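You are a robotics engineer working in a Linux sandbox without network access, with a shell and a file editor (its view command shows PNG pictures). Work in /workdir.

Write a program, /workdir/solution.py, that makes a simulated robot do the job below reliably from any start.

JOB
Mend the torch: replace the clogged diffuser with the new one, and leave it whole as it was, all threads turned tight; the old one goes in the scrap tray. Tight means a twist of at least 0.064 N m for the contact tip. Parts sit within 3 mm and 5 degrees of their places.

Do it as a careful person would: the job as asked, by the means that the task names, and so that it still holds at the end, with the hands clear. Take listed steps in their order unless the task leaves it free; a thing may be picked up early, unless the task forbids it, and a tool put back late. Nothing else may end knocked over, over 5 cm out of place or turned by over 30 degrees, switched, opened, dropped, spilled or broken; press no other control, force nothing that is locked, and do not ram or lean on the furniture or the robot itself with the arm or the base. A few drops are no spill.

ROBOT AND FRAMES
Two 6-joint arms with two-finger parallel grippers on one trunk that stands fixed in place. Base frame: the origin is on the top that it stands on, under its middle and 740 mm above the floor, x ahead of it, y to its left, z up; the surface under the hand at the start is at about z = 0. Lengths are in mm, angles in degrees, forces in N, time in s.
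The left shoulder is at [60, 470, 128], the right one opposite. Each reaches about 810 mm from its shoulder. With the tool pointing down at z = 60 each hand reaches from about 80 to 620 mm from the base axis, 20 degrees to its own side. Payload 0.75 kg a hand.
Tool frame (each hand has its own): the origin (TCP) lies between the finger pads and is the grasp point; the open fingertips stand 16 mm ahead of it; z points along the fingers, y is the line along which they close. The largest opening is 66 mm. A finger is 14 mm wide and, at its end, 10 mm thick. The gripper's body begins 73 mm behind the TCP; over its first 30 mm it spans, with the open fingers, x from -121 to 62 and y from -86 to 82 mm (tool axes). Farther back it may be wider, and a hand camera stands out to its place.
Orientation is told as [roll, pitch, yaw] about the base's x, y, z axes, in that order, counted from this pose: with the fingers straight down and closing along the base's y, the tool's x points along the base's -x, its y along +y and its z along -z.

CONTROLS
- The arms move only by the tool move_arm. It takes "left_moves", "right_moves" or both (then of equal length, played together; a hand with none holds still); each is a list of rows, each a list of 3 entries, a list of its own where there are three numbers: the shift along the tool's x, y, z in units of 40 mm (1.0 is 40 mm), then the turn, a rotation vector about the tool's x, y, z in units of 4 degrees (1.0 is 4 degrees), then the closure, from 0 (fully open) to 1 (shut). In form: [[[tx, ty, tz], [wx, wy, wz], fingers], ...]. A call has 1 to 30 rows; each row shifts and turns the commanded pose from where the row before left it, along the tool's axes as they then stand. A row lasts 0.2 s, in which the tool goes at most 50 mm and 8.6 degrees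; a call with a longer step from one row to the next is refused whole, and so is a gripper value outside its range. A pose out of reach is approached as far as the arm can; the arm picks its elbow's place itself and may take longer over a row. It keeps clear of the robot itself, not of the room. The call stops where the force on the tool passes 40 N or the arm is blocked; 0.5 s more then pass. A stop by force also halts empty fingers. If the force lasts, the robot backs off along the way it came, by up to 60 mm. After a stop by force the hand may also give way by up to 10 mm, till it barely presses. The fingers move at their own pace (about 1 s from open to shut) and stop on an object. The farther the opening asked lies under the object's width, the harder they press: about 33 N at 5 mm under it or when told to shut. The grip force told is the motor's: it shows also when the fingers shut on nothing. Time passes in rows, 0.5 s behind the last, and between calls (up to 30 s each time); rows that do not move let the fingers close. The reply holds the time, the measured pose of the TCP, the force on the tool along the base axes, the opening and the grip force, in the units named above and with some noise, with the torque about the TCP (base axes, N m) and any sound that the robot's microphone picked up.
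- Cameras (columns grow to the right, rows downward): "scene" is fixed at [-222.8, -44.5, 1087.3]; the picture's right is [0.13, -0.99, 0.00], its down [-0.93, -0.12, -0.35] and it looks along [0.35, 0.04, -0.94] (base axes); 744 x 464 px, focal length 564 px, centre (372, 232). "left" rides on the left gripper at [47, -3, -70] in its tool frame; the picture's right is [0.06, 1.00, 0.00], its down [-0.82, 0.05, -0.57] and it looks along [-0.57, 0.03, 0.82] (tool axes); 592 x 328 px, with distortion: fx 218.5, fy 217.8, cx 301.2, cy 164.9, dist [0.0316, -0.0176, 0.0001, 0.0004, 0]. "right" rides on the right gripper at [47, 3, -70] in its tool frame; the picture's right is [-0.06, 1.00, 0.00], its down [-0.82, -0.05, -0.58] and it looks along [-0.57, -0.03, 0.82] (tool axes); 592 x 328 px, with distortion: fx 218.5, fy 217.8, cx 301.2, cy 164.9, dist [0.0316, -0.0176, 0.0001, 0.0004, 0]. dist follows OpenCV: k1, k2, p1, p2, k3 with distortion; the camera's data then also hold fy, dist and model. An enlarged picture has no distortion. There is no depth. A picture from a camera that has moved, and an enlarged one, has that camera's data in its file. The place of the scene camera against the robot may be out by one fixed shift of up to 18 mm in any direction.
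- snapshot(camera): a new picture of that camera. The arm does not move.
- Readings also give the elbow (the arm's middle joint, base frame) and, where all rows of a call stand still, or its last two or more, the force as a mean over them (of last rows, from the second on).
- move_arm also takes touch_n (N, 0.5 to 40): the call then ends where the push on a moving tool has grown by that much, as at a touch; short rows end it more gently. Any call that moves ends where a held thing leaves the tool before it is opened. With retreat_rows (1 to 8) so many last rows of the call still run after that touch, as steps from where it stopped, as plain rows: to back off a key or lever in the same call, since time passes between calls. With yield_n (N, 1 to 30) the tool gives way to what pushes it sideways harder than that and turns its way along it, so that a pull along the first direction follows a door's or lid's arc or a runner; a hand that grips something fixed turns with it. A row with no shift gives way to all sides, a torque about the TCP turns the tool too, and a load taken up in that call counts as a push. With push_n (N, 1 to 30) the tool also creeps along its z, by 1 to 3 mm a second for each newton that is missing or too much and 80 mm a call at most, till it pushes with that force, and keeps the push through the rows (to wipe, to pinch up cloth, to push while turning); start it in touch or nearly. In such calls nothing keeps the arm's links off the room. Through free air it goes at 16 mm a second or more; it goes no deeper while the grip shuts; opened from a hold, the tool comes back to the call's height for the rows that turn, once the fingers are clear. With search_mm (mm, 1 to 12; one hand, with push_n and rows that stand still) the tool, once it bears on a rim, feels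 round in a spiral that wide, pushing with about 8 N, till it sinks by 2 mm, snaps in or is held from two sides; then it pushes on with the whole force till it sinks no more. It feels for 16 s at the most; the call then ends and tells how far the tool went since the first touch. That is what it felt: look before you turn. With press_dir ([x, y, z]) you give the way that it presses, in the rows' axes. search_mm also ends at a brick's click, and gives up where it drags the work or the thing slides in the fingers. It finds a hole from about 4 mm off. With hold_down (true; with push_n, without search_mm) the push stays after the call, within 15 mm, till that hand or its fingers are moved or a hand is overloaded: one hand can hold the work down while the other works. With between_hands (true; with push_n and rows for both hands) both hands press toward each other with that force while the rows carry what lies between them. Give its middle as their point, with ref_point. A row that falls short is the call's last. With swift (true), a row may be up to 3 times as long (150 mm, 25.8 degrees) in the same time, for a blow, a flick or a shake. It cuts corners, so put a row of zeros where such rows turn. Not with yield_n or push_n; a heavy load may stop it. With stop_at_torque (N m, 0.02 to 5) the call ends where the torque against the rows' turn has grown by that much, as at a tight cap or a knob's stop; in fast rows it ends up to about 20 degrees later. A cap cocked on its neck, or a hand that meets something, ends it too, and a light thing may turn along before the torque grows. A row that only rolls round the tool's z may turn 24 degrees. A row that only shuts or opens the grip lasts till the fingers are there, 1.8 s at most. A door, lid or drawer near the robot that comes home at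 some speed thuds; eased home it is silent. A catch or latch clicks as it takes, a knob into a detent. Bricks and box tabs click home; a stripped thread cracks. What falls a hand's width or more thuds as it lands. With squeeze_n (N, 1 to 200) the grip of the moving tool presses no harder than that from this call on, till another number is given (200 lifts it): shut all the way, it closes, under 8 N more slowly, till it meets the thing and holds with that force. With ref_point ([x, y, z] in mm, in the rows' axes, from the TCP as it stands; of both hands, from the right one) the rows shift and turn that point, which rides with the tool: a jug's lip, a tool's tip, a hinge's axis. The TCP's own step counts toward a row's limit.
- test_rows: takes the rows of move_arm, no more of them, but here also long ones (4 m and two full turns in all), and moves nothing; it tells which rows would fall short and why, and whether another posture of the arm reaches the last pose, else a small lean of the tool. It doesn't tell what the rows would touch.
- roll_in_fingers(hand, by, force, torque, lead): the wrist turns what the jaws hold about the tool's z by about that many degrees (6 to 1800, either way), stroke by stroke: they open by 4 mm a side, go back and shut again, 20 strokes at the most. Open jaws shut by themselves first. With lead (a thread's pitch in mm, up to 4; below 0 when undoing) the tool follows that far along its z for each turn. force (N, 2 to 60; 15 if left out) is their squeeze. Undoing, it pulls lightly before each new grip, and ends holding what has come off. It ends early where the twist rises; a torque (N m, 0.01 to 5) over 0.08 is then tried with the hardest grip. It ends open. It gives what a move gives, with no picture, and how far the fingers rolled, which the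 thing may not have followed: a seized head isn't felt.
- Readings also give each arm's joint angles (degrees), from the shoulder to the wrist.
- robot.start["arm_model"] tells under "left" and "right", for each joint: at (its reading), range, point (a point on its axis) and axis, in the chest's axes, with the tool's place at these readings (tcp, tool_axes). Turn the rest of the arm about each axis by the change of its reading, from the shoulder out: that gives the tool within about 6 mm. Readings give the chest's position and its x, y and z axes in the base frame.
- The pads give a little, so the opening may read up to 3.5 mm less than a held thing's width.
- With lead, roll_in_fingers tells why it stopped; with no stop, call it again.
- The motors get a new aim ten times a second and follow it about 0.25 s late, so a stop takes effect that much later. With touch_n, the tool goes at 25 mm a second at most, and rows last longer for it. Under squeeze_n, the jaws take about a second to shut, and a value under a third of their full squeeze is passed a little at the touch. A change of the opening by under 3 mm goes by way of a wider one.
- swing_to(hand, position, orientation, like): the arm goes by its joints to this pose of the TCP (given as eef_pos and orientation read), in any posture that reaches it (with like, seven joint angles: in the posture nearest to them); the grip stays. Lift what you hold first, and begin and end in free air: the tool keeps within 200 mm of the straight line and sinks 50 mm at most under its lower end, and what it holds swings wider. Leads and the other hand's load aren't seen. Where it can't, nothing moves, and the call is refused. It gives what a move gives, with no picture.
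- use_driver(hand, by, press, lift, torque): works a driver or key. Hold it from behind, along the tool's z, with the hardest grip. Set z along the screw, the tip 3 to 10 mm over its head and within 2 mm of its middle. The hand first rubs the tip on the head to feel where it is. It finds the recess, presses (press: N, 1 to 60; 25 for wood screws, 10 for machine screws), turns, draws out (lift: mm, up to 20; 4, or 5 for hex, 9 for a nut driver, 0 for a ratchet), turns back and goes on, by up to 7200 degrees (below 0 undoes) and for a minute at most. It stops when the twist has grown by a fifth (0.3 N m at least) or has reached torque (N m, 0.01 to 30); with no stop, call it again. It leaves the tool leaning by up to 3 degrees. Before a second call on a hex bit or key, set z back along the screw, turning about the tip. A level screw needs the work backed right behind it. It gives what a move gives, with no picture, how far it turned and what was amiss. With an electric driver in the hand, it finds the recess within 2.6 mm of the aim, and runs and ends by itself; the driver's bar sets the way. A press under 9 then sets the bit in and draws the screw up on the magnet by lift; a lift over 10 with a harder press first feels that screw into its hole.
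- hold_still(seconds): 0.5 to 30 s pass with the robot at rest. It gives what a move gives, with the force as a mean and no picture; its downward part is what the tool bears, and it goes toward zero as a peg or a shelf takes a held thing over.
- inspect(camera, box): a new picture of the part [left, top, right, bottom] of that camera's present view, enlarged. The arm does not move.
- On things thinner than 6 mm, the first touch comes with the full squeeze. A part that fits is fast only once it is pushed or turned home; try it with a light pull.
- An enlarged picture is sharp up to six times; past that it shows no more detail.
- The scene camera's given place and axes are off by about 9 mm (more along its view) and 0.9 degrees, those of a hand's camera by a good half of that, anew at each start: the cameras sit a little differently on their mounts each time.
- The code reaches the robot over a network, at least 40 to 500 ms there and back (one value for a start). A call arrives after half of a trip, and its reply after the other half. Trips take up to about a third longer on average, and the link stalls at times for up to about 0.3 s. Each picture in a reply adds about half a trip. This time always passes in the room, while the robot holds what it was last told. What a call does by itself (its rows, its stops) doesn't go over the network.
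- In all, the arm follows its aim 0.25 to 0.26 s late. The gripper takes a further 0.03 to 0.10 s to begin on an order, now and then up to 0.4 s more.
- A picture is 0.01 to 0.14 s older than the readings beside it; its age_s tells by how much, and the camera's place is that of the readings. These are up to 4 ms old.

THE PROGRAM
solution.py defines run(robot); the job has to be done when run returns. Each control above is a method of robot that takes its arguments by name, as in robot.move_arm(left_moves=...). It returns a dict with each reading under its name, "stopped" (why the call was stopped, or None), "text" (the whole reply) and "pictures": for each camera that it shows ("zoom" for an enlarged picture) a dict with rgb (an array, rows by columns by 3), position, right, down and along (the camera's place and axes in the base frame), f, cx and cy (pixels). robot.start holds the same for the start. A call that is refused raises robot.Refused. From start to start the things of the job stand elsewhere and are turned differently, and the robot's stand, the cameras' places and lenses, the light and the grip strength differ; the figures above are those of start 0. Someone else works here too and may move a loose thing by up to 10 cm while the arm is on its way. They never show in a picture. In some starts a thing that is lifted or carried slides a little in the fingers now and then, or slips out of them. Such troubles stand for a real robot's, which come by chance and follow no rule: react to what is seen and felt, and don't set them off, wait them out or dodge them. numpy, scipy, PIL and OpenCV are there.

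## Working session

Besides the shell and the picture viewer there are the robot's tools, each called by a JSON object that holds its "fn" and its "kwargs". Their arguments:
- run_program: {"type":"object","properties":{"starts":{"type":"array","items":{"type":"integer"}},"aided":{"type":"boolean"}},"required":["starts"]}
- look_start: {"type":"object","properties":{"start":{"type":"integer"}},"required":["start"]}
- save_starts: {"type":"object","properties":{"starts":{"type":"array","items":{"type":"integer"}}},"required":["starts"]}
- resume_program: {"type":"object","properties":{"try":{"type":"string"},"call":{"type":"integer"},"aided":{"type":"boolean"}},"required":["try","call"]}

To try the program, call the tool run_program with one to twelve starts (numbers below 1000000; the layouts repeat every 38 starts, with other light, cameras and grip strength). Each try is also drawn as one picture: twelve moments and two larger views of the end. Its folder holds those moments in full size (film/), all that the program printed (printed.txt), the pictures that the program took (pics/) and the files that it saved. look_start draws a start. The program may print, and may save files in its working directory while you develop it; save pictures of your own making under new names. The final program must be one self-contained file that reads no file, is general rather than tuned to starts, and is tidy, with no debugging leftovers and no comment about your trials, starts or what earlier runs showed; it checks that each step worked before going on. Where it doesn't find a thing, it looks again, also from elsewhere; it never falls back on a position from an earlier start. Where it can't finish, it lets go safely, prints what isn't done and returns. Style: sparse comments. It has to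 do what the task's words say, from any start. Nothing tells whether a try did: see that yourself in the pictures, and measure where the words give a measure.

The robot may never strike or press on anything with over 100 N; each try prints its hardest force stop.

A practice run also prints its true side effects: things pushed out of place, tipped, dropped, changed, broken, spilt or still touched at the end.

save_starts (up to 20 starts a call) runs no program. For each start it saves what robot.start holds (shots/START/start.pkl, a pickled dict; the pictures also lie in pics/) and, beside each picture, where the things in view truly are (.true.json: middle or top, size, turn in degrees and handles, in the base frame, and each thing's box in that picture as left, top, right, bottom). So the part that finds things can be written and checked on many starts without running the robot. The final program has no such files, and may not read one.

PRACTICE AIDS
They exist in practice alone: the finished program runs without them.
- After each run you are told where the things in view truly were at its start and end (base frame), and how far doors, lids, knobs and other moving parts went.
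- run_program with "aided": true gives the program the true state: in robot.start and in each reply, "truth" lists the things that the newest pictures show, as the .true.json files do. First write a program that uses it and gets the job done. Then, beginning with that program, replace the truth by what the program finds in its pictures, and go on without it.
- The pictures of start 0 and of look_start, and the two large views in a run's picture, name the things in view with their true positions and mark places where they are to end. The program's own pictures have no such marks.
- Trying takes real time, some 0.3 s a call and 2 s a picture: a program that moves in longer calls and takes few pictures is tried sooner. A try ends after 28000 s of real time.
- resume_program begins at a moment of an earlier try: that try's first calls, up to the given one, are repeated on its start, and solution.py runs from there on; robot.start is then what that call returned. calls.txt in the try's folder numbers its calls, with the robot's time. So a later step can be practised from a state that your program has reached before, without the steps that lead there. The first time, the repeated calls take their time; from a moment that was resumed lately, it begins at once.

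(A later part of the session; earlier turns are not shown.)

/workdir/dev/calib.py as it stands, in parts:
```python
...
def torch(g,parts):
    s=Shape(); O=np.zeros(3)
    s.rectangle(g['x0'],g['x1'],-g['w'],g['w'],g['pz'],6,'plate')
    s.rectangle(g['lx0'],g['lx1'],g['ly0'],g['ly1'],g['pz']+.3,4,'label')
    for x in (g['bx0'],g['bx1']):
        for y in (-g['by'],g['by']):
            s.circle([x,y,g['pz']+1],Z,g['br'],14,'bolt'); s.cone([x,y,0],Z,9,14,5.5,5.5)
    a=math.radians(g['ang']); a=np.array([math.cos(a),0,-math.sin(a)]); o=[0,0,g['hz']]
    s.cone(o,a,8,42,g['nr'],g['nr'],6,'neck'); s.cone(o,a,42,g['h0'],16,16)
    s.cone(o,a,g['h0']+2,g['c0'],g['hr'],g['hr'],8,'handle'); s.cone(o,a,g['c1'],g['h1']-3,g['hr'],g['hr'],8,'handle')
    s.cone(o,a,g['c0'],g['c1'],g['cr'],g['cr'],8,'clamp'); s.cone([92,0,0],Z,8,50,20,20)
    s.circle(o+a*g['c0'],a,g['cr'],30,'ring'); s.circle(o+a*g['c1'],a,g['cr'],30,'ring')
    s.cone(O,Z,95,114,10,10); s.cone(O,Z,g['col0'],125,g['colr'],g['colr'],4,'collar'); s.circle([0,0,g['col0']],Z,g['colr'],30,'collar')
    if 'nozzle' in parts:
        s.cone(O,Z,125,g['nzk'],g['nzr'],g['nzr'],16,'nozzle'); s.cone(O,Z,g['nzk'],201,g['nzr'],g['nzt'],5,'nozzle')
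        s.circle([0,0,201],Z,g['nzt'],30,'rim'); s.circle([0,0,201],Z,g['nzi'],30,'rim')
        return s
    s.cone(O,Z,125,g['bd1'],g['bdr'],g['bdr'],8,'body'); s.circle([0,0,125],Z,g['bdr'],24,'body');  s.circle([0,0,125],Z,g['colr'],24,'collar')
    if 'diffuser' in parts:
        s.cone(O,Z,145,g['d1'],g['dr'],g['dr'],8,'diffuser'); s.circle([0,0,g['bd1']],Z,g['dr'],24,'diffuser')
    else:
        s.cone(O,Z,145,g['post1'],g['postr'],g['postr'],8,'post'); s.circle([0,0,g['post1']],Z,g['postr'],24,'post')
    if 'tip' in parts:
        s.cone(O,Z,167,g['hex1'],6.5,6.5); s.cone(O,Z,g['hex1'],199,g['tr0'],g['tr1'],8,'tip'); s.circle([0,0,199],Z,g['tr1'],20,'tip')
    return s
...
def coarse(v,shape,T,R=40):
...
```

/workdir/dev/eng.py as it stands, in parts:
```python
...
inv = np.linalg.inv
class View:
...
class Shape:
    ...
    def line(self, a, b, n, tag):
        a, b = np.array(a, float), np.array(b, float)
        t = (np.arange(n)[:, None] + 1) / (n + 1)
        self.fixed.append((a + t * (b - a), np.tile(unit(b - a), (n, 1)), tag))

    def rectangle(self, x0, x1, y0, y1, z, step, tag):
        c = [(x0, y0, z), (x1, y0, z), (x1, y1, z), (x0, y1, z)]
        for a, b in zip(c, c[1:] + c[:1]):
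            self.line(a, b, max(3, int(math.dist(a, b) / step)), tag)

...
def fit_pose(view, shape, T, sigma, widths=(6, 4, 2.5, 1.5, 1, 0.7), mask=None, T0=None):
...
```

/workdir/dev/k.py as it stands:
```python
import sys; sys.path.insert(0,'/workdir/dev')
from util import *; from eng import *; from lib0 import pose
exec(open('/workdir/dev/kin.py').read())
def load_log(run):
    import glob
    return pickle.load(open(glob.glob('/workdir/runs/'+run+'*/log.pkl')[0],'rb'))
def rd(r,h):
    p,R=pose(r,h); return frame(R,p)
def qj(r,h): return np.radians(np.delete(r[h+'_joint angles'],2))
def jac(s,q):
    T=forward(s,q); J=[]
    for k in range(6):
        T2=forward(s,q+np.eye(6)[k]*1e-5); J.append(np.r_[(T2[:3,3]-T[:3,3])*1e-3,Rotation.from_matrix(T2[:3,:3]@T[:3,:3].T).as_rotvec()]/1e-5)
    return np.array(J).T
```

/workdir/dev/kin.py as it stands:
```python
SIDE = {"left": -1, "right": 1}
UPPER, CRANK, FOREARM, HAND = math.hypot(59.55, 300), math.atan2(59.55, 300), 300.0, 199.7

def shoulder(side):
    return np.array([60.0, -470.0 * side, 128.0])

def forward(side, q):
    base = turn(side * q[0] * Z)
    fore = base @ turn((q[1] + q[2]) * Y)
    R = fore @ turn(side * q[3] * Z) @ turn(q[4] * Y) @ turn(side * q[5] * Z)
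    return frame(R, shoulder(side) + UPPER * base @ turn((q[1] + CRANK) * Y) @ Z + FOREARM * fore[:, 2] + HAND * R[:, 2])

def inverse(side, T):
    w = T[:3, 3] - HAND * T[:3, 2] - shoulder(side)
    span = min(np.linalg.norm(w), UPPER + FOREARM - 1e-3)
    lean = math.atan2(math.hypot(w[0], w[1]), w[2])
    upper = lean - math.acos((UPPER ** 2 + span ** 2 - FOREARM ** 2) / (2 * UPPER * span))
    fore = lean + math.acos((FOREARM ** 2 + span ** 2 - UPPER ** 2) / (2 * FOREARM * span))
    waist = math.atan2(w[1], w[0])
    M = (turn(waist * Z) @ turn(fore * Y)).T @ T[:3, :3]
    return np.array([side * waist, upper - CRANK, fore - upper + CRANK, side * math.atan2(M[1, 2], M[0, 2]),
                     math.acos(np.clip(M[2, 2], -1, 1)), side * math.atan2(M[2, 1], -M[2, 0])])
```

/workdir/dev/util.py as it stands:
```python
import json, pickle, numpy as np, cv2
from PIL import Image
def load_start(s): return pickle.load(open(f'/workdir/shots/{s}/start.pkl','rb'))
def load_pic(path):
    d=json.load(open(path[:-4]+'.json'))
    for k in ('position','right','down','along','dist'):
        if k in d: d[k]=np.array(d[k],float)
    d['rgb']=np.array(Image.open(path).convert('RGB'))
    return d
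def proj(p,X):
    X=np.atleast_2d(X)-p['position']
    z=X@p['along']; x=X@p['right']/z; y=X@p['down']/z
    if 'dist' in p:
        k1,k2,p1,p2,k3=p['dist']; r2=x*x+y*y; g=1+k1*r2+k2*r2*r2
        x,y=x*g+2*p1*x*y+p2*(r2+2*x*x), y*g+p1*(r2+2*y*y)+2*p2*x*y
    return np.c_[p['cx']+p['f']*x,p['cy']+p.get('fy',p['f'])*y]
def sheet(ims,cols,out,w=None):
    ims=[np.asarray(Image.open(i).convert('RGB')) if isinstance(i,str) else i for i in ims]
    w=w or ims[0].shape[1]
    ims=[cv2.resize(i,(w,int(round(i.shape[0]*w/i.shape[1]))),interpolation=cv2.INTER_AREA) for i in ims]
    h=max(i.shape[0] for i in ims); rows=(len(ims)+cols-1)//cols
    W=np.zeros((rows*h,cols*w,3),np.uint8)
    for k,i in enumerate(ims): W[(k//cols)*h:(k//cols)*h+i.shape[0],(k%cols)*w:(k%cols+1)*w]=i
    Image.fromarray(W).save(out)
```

View /workdir/pics/t.png

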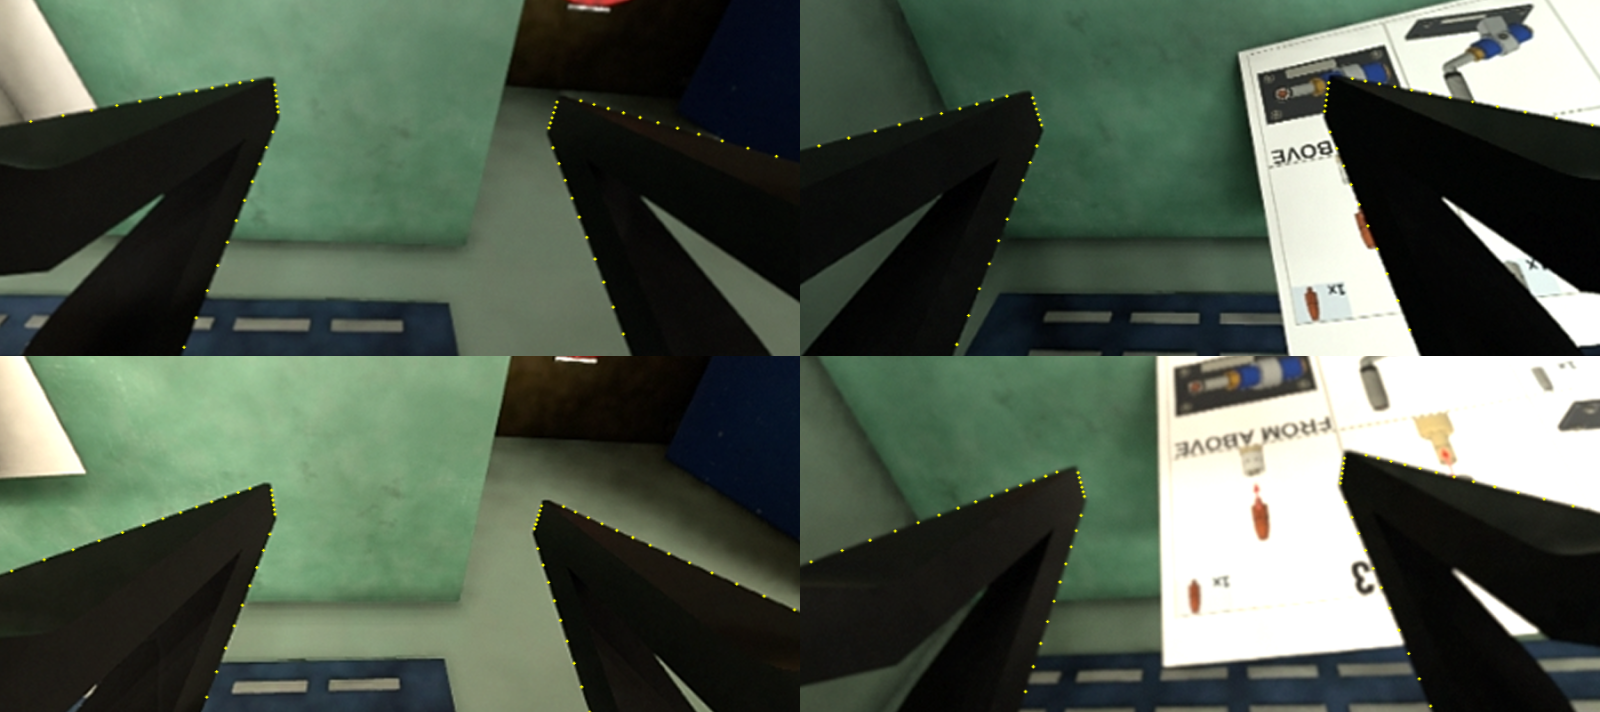

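```bash
cd /workdir; python3 - <<'EOF'
s=open('dev/eng.py').read()
s=s.replace("def rectangle(self, x0, x1, y0, y1, z, step, tag):","def rectangle(self, x0, x1, y0, y1, z, counts, tag):").replace("""        for a, b in zip(c, c[1:] + c[:1]):
            self.line(a, b, max(3, int(math.dist(a, b) / step)), tag)""","""        for a, b, n in zip(c, c[1:] + c[:1], counts * 2):
            self.line(a, b, n, tag)""")
open('dev/eng.py','w').write(s)
s=open('dev/calib.py').read()
s=s.replace("g['pz'],6,'plate'","g['pz'],(30,15),'plate'").replace("g['pz']+.3,4,'label'","g['pz']+.3,(16,5),'label'")
open('dev/calib.py','w').write(s)
EOF
rm pics/t.png; time python3 dev/cal2.py
```

```text
[0.97 0.86 0.85 0.77 0.84 0.87 0.83 0.79 0.79 0.79 0.95 0.81 0.86 0.81 0.84 0.88 0.43 0.45 0.39 0.44 0.8  0.64 0.84 0.58 0.63 0.92 0.7  0.77 0.68 0.68 0.95 0.84 0.87 0.77 0.83 0.88 0.85 0.79 0.8
 0.83 0.75 0.8  0.86 0.74 0.5  0.9  0.85]
rms 0.378 good 0.939 x0=-28.96(0.11) x1=148.41(0.24) w=43.77(0.04) bx0=-14.91(0.10) bx1=134.76(0.19) by=31.91(0.04) br=7.72(0.03) lx0=9.84(0.11) lx1=80.02(0.16) ly0=24.71(0.05) ly1=41.10(0.05) hz=98.30(0.26) ang=24.14(0.16) h0=57.83(3.00) h1=150.00(3.00) hr=18.65(0.05) c0=84.08(0.16) c1=112.16(0.23) cr=24.65(0.05) nr=8.94(0.05) col0=117.47(0.27) colr=12.88(0.04) bdr=9.62(0.08) dr=8.84(0.07) tr0=6.37(0.17) tr1=3.64(0.06) nzt=10.19(0.02) nzi=8.62(0.02)
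rms 0.291 good 0.898 x0=-28.94(0.08) x1=148.30(0.18) w=43.77(0.03) bx0=-14.89(0.07) bx1=134.69(0.14) by=31.90(0.03) br=7.72(0.02) lx0=9.85(0.08) lx1=80.01(0.11) ly0=24.69(0.04) ly1=41.07(0.04) hz=98.28(0.19) ang=24.13(0.12) h0=57.79(3.00) h1=150.00(3.00) hr=18.61(0.04) c0=83.81(0.12) c1=112.04(0.17) cr=24.66(0.04) nr=8.94(0.04) col0=117.80(0.22) colr=12.92(0.03) bdr=9.65(0.06) dr=8.88(0.05) tr0=6.14(0.14) tr1=3.65(0.05) nzt=10.19(0.02) nzi=8.60(0.02)
[0.9  0.96 0.96 0.93 0.95 0.86 0.96 0.96 0.96 0.94 0.94 0.98 0.97 0.95 0.98 0.9  0.7  0.68 0.97 0.63 0.89 0.72 0.97 0.72 0.71 0.92 0.97 0.96 0.92 0.95 0.87 0.96 0.92 0.97 0.94 0.86 0.88 0.86 0.97
 0.83 0.93]
real	1m36.654s
user	1m19.363s
sys	0m15.792s
```

View /workdir/pics/t.png

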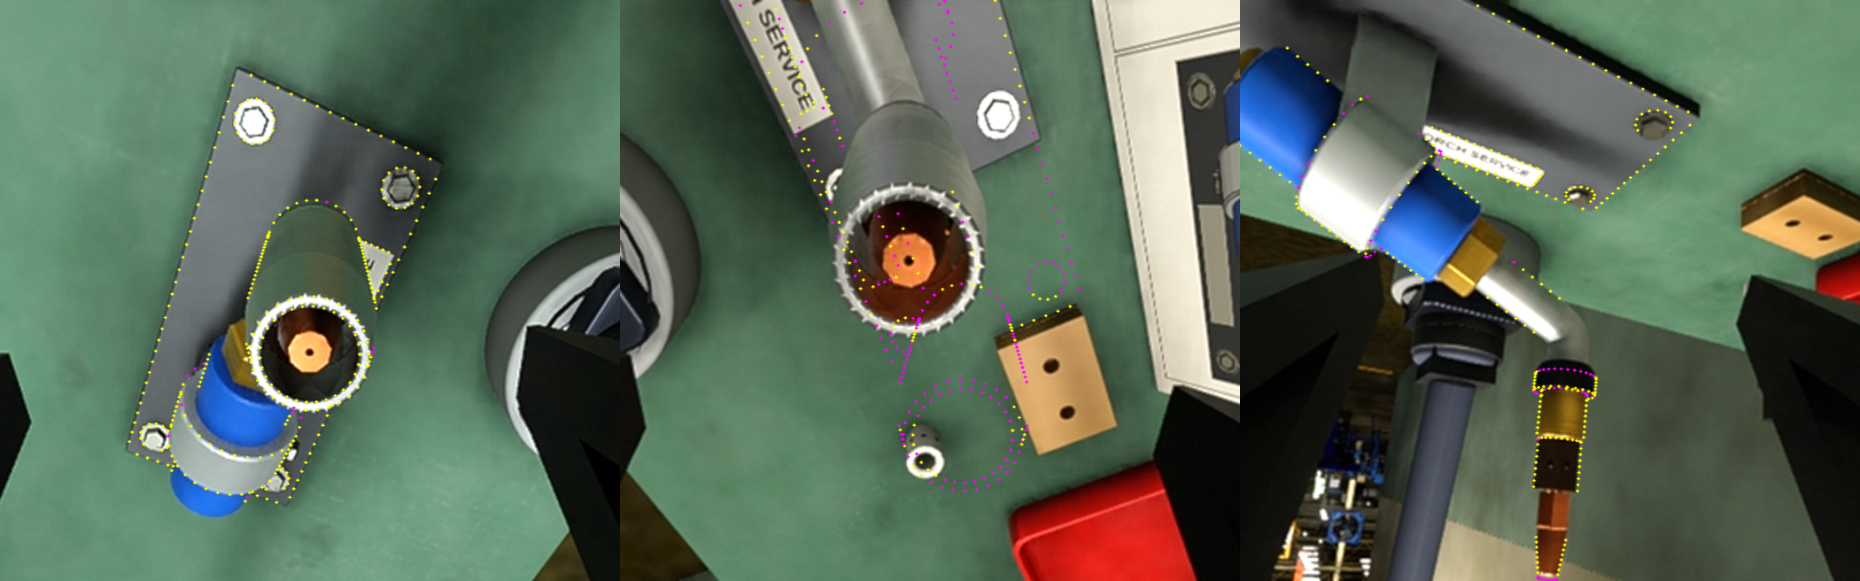

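```bash
cd /workdir
cat > dev/err1.py <<'EOF'
from k import *; import calib; from calib import torch, coarse, WA, draw
G,_=pickle.load(open('dev/cal2.pkl','rb')); F,M=pickle.load(open('dev/fing.pkl','rb'))
s=torch(G,'nozzle'); sig=np.r_[15,15,15,.07,.07,.07]
for st in (0,2,3):
    start,log=load_log(f'008_start{st}')
    for h in ('right','left'):
        given=inv(rd(start,h))@View(start['pictures'][h]).T; E=np.eye(4)
        L=[(View(list(r['pictures'].values())[0]),log[i-1][2]) for i,(n,kw,tag,r) in enumerate(log) if tag==('torch',h)]
        for k,(v,tag) in enumerate(L):
            Tr=v.T@inv(given); T0=inv(Tr@E@M[st,h])@WA
            T=coarse(v,s,T0,int(v.f*(.2 if k==0 else .05)))
            T,info=fit_pose(v,s,T,sig,widths=(10,8,6,4,2.5,1.5,1,1))
            Tt=WA@inv(T)@inv(M[st,h]); E=inv(Tr)@Tt
            if st==0 or k<5: print(st,h,k,tag and tag[2],'dp',Tt[:3,3]-Tr[:3,3],'rot(base)',np.degrees(Rotation.from_matrix(Tt[:3,:3]@Tr[:3,:3].T).as_rotvec()),'%.2f'%info['good'].mean())
EOF
python3 dev/err1.py
```

```text
0 right 0 None dp [ 6.51 -1.02 -2.78] rot(base) [-1.79 -1.36  0.6 ] 0.96
0 right 1 None dp [ 6.17 -1.14 -3.62] rot(base) [-1.58 -1.39  0.74] 0.98
0 right 2 None dp [ 6.35 -1.11 -3.73] rot(base) [-1.71 -1.42  0.74] 0.99
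0 right 3 None dp [ 5.82 -1.36 -3.63] rot(base) [-1.46 -1.47  0.69] 0.95
0 right 4 None dp [ 6.28 -1.32 -3.6 ] rot(base) [-1.56 -1.38  0.71] 0.98
0 right 5 0 dp [ 6.35 -1.17 -3.63] rot(base) [-1.54 -1.43  0.72] 0.98
0 right 6 0 dp [ 5.78 -1.21 -3.68] rot(base) [-1.59 -1.39  0.72] 0.98
0 right 7 1 dp [ 6.01 -1.59 -3.09] rot(base) [-1.48 -1.4   0.77] 0.98
0 right 8 1 dp [ 6.13 -1.26 -3.78] rot(base) [-1.58 -1.38  0.71] 0.98
0 right 9 2 dp [ 6.32 -1.22 -3.12] rot(base) [-1.47 -1.39  0.72] 0.98
0 right 10 2 dp [ 6.09 -1.28 -4.08] rot(base) [-1.58 -1.38  0.68] 0.97
0 right 11 3 dp [ 6.34 -1.36 -3.94] rot(base) [-1.56 -1.4   0.74] 0.99
0 right 12 3 dp [ 5.96 -1.29 -3.68] rot(base) [-1.58 -1.36  0.71] 0.98
0 right 13 4 dp [ 6.13 -1.13 -3.55] rot(base) [-1.52 -1.38  0.73] 0.99
0 right 14 4 dp [ 6.03 -1.34 -3.73] rot(base) [-1.57 -1.41  0.72] 0.98
0 right 15 5 dp [ 6.27 -1.28 -3.68] rot(base) [-1.56 -1.4   0.71] 0.99
0 right 16 5 dp [ 6.18 -1.38 -3.41] rot(base) [-1.58 -1.38  0.73] 0.97
0 left 0 None dp [ 7.   -0.07 -0.39] rot(base) [ 2.37 -1.71  0.82] 0.93
0 left 1 None dp [ 6.22  1.32 -0.76] rot(base) [ 1.89 -1.76  0.89] 0.97
0 left 2 None dp [ 6.81  2.28 -0.39] rot(base) [ 1.74 -1.74  1.02] 0.97
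0 left 3 None dp [ 5.    0.93 -1.  ] rot(base) [ 1.99 -1.89  0.96] 0.98
0 left 4 None dp [ 6.37  1.39 -0.71] rot(base) [ 1.88 -1.74  0.88] 0.96
0 left 5 0 dp [ 6.35  1.12 -0.37] rot(base) [ 1.81 -1.83  0.94] 0.99
0 left 6 0 dp [ 6.06  1.24 -1.01] rot(base) [ 1.98 -1.76  0.9 ] 0.96
0 left 7 1 dp [ 6.05  1.5  -0.79] rot(base) [ 1.9  -1.77  0.86] 0.97
0 left 8 1 dp [ 6.39  0.99 -2.3 ] rot(base) [ 2.14 -1.73  0.93] 0.98
0 left 9 2 dp [ 6.22  1.31 -0.17] rot(base) [ 1.86 -1.8   0.82] 0.99
0 left 10 2 dp [ 6.36  1.41 -0.94] rot(base) [ 1.9  -1.72  1.  ] 0.96
0 left 11 3 dp [ 6.56  0.97 -1.19] rot(base) [ 1.85 -1.81  0.83] 0.98
0 left 12 3 dp [ 6.07  1.43 -0.47] rot(base) [ 1.84 -1.73  0.91] 0.94
0 left 13 4 dp [ 6.41  1.12 -0.54] rot(base) [ 1.87 -1.79  0.82] 0.97
0 left 14 4 dp [ 6.38  1.19 -0.91] rot(base) [ 1.89 -1.73  0.89] 0.98
0 left 15 5 dp [ 6.23  0.82 -1.23] rot(base) [ 1.89 -1.75  0.84] 0.98
0 left 16 5 dp [ 5.97  1.22 -0.85] rot(base) [ 1.91 -1.75  0.89] 0.98
2 right 0 None dp [ 3.43 -3.85  3.52] rot(base) [-0.48  0.53 -2.34] 0.97
2 right 1 None dp [ 3.44 -3.46  2.67] rot(base) [-0.43  0.57 -2.38] 0.99
2 right 2 None dp [ 2.65 -3.56  2.58] rot(base) [-0.42  0.59 -2.41] 0.99
2 right 3 None dp [ 4.17 -4.04  2.49] rot(base) [-0.47  0.53 -2.37] 0.97
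2 right 4 None dp [ 3.37 -3.39  2.79] rot(base) [-0.42  0.58 -2.36] 1.00
2 left 0 None dp [ -8.68 -12.41  -5.4 ] rot(base) [-2.23 -0.33 -2.43] 0.95
2 left 1 None dp [ -8.63 -10.59  -4.84] rot(base) [-2.38 -0.32 -2.35] 0.99
2 left 2 None dp [ -8.43 -10.96  -4.89] rot(base) [-2.53 -0.37 -2.42] 0.98
2 left 3 None dp [-3.8  11.77  5.51] rot(base) [-1.99  0.16 -2.19] 0.51
2 left 4 None dp [-7.69  5.89 -6.45] rot(base) [ 0.68  0.07 -2.6 ] 0.45
3 right 0 None dp [-8.04 11.52 -3.  ] rot(base) [ 1.58 -2.5   2.14] 0.95
3 right 1 None dp [-9.06 11.22 -5.12] rot(base) [ 1.72 -2.48  2.11] 0.98
3 right 2 None dp [-9.8  10.48 -4.86] rot(base) [ 1.6  -2.54  2.13] 0.99
3 right 3 None dp [-7.95 11.75 -4.88] rot(base) [ 1.82 -2.5   2.07] 0.97
3 right 4 None dp [-8.52 11.15 -4.88] rot(base) [ 1.71 -2.47  2.11] 0.98
3 left 0 None dp [ 4.75 10.96  1.31] rot(base) [ 1.88  2.73 -0.08] 0.95
3 left 1 None dp [ 5.43 11.68  1.88] rot(base) [ 1.85  2.67 -0.02] 0.98
3 left 2 None dp [ 6.42 11.5   1.9 ] rot(base) [1.77 2.72 0.02] 0.98
3 left 3 None dp [ 3.3  -0.73  1.28] rot(base) [ 4.98  2.2  -0.27] 0.76
3 left 4 None dp [ 5.35 11.67  1.94] rot(base) [ 1.86  2.67 -0.04] 0.97
```

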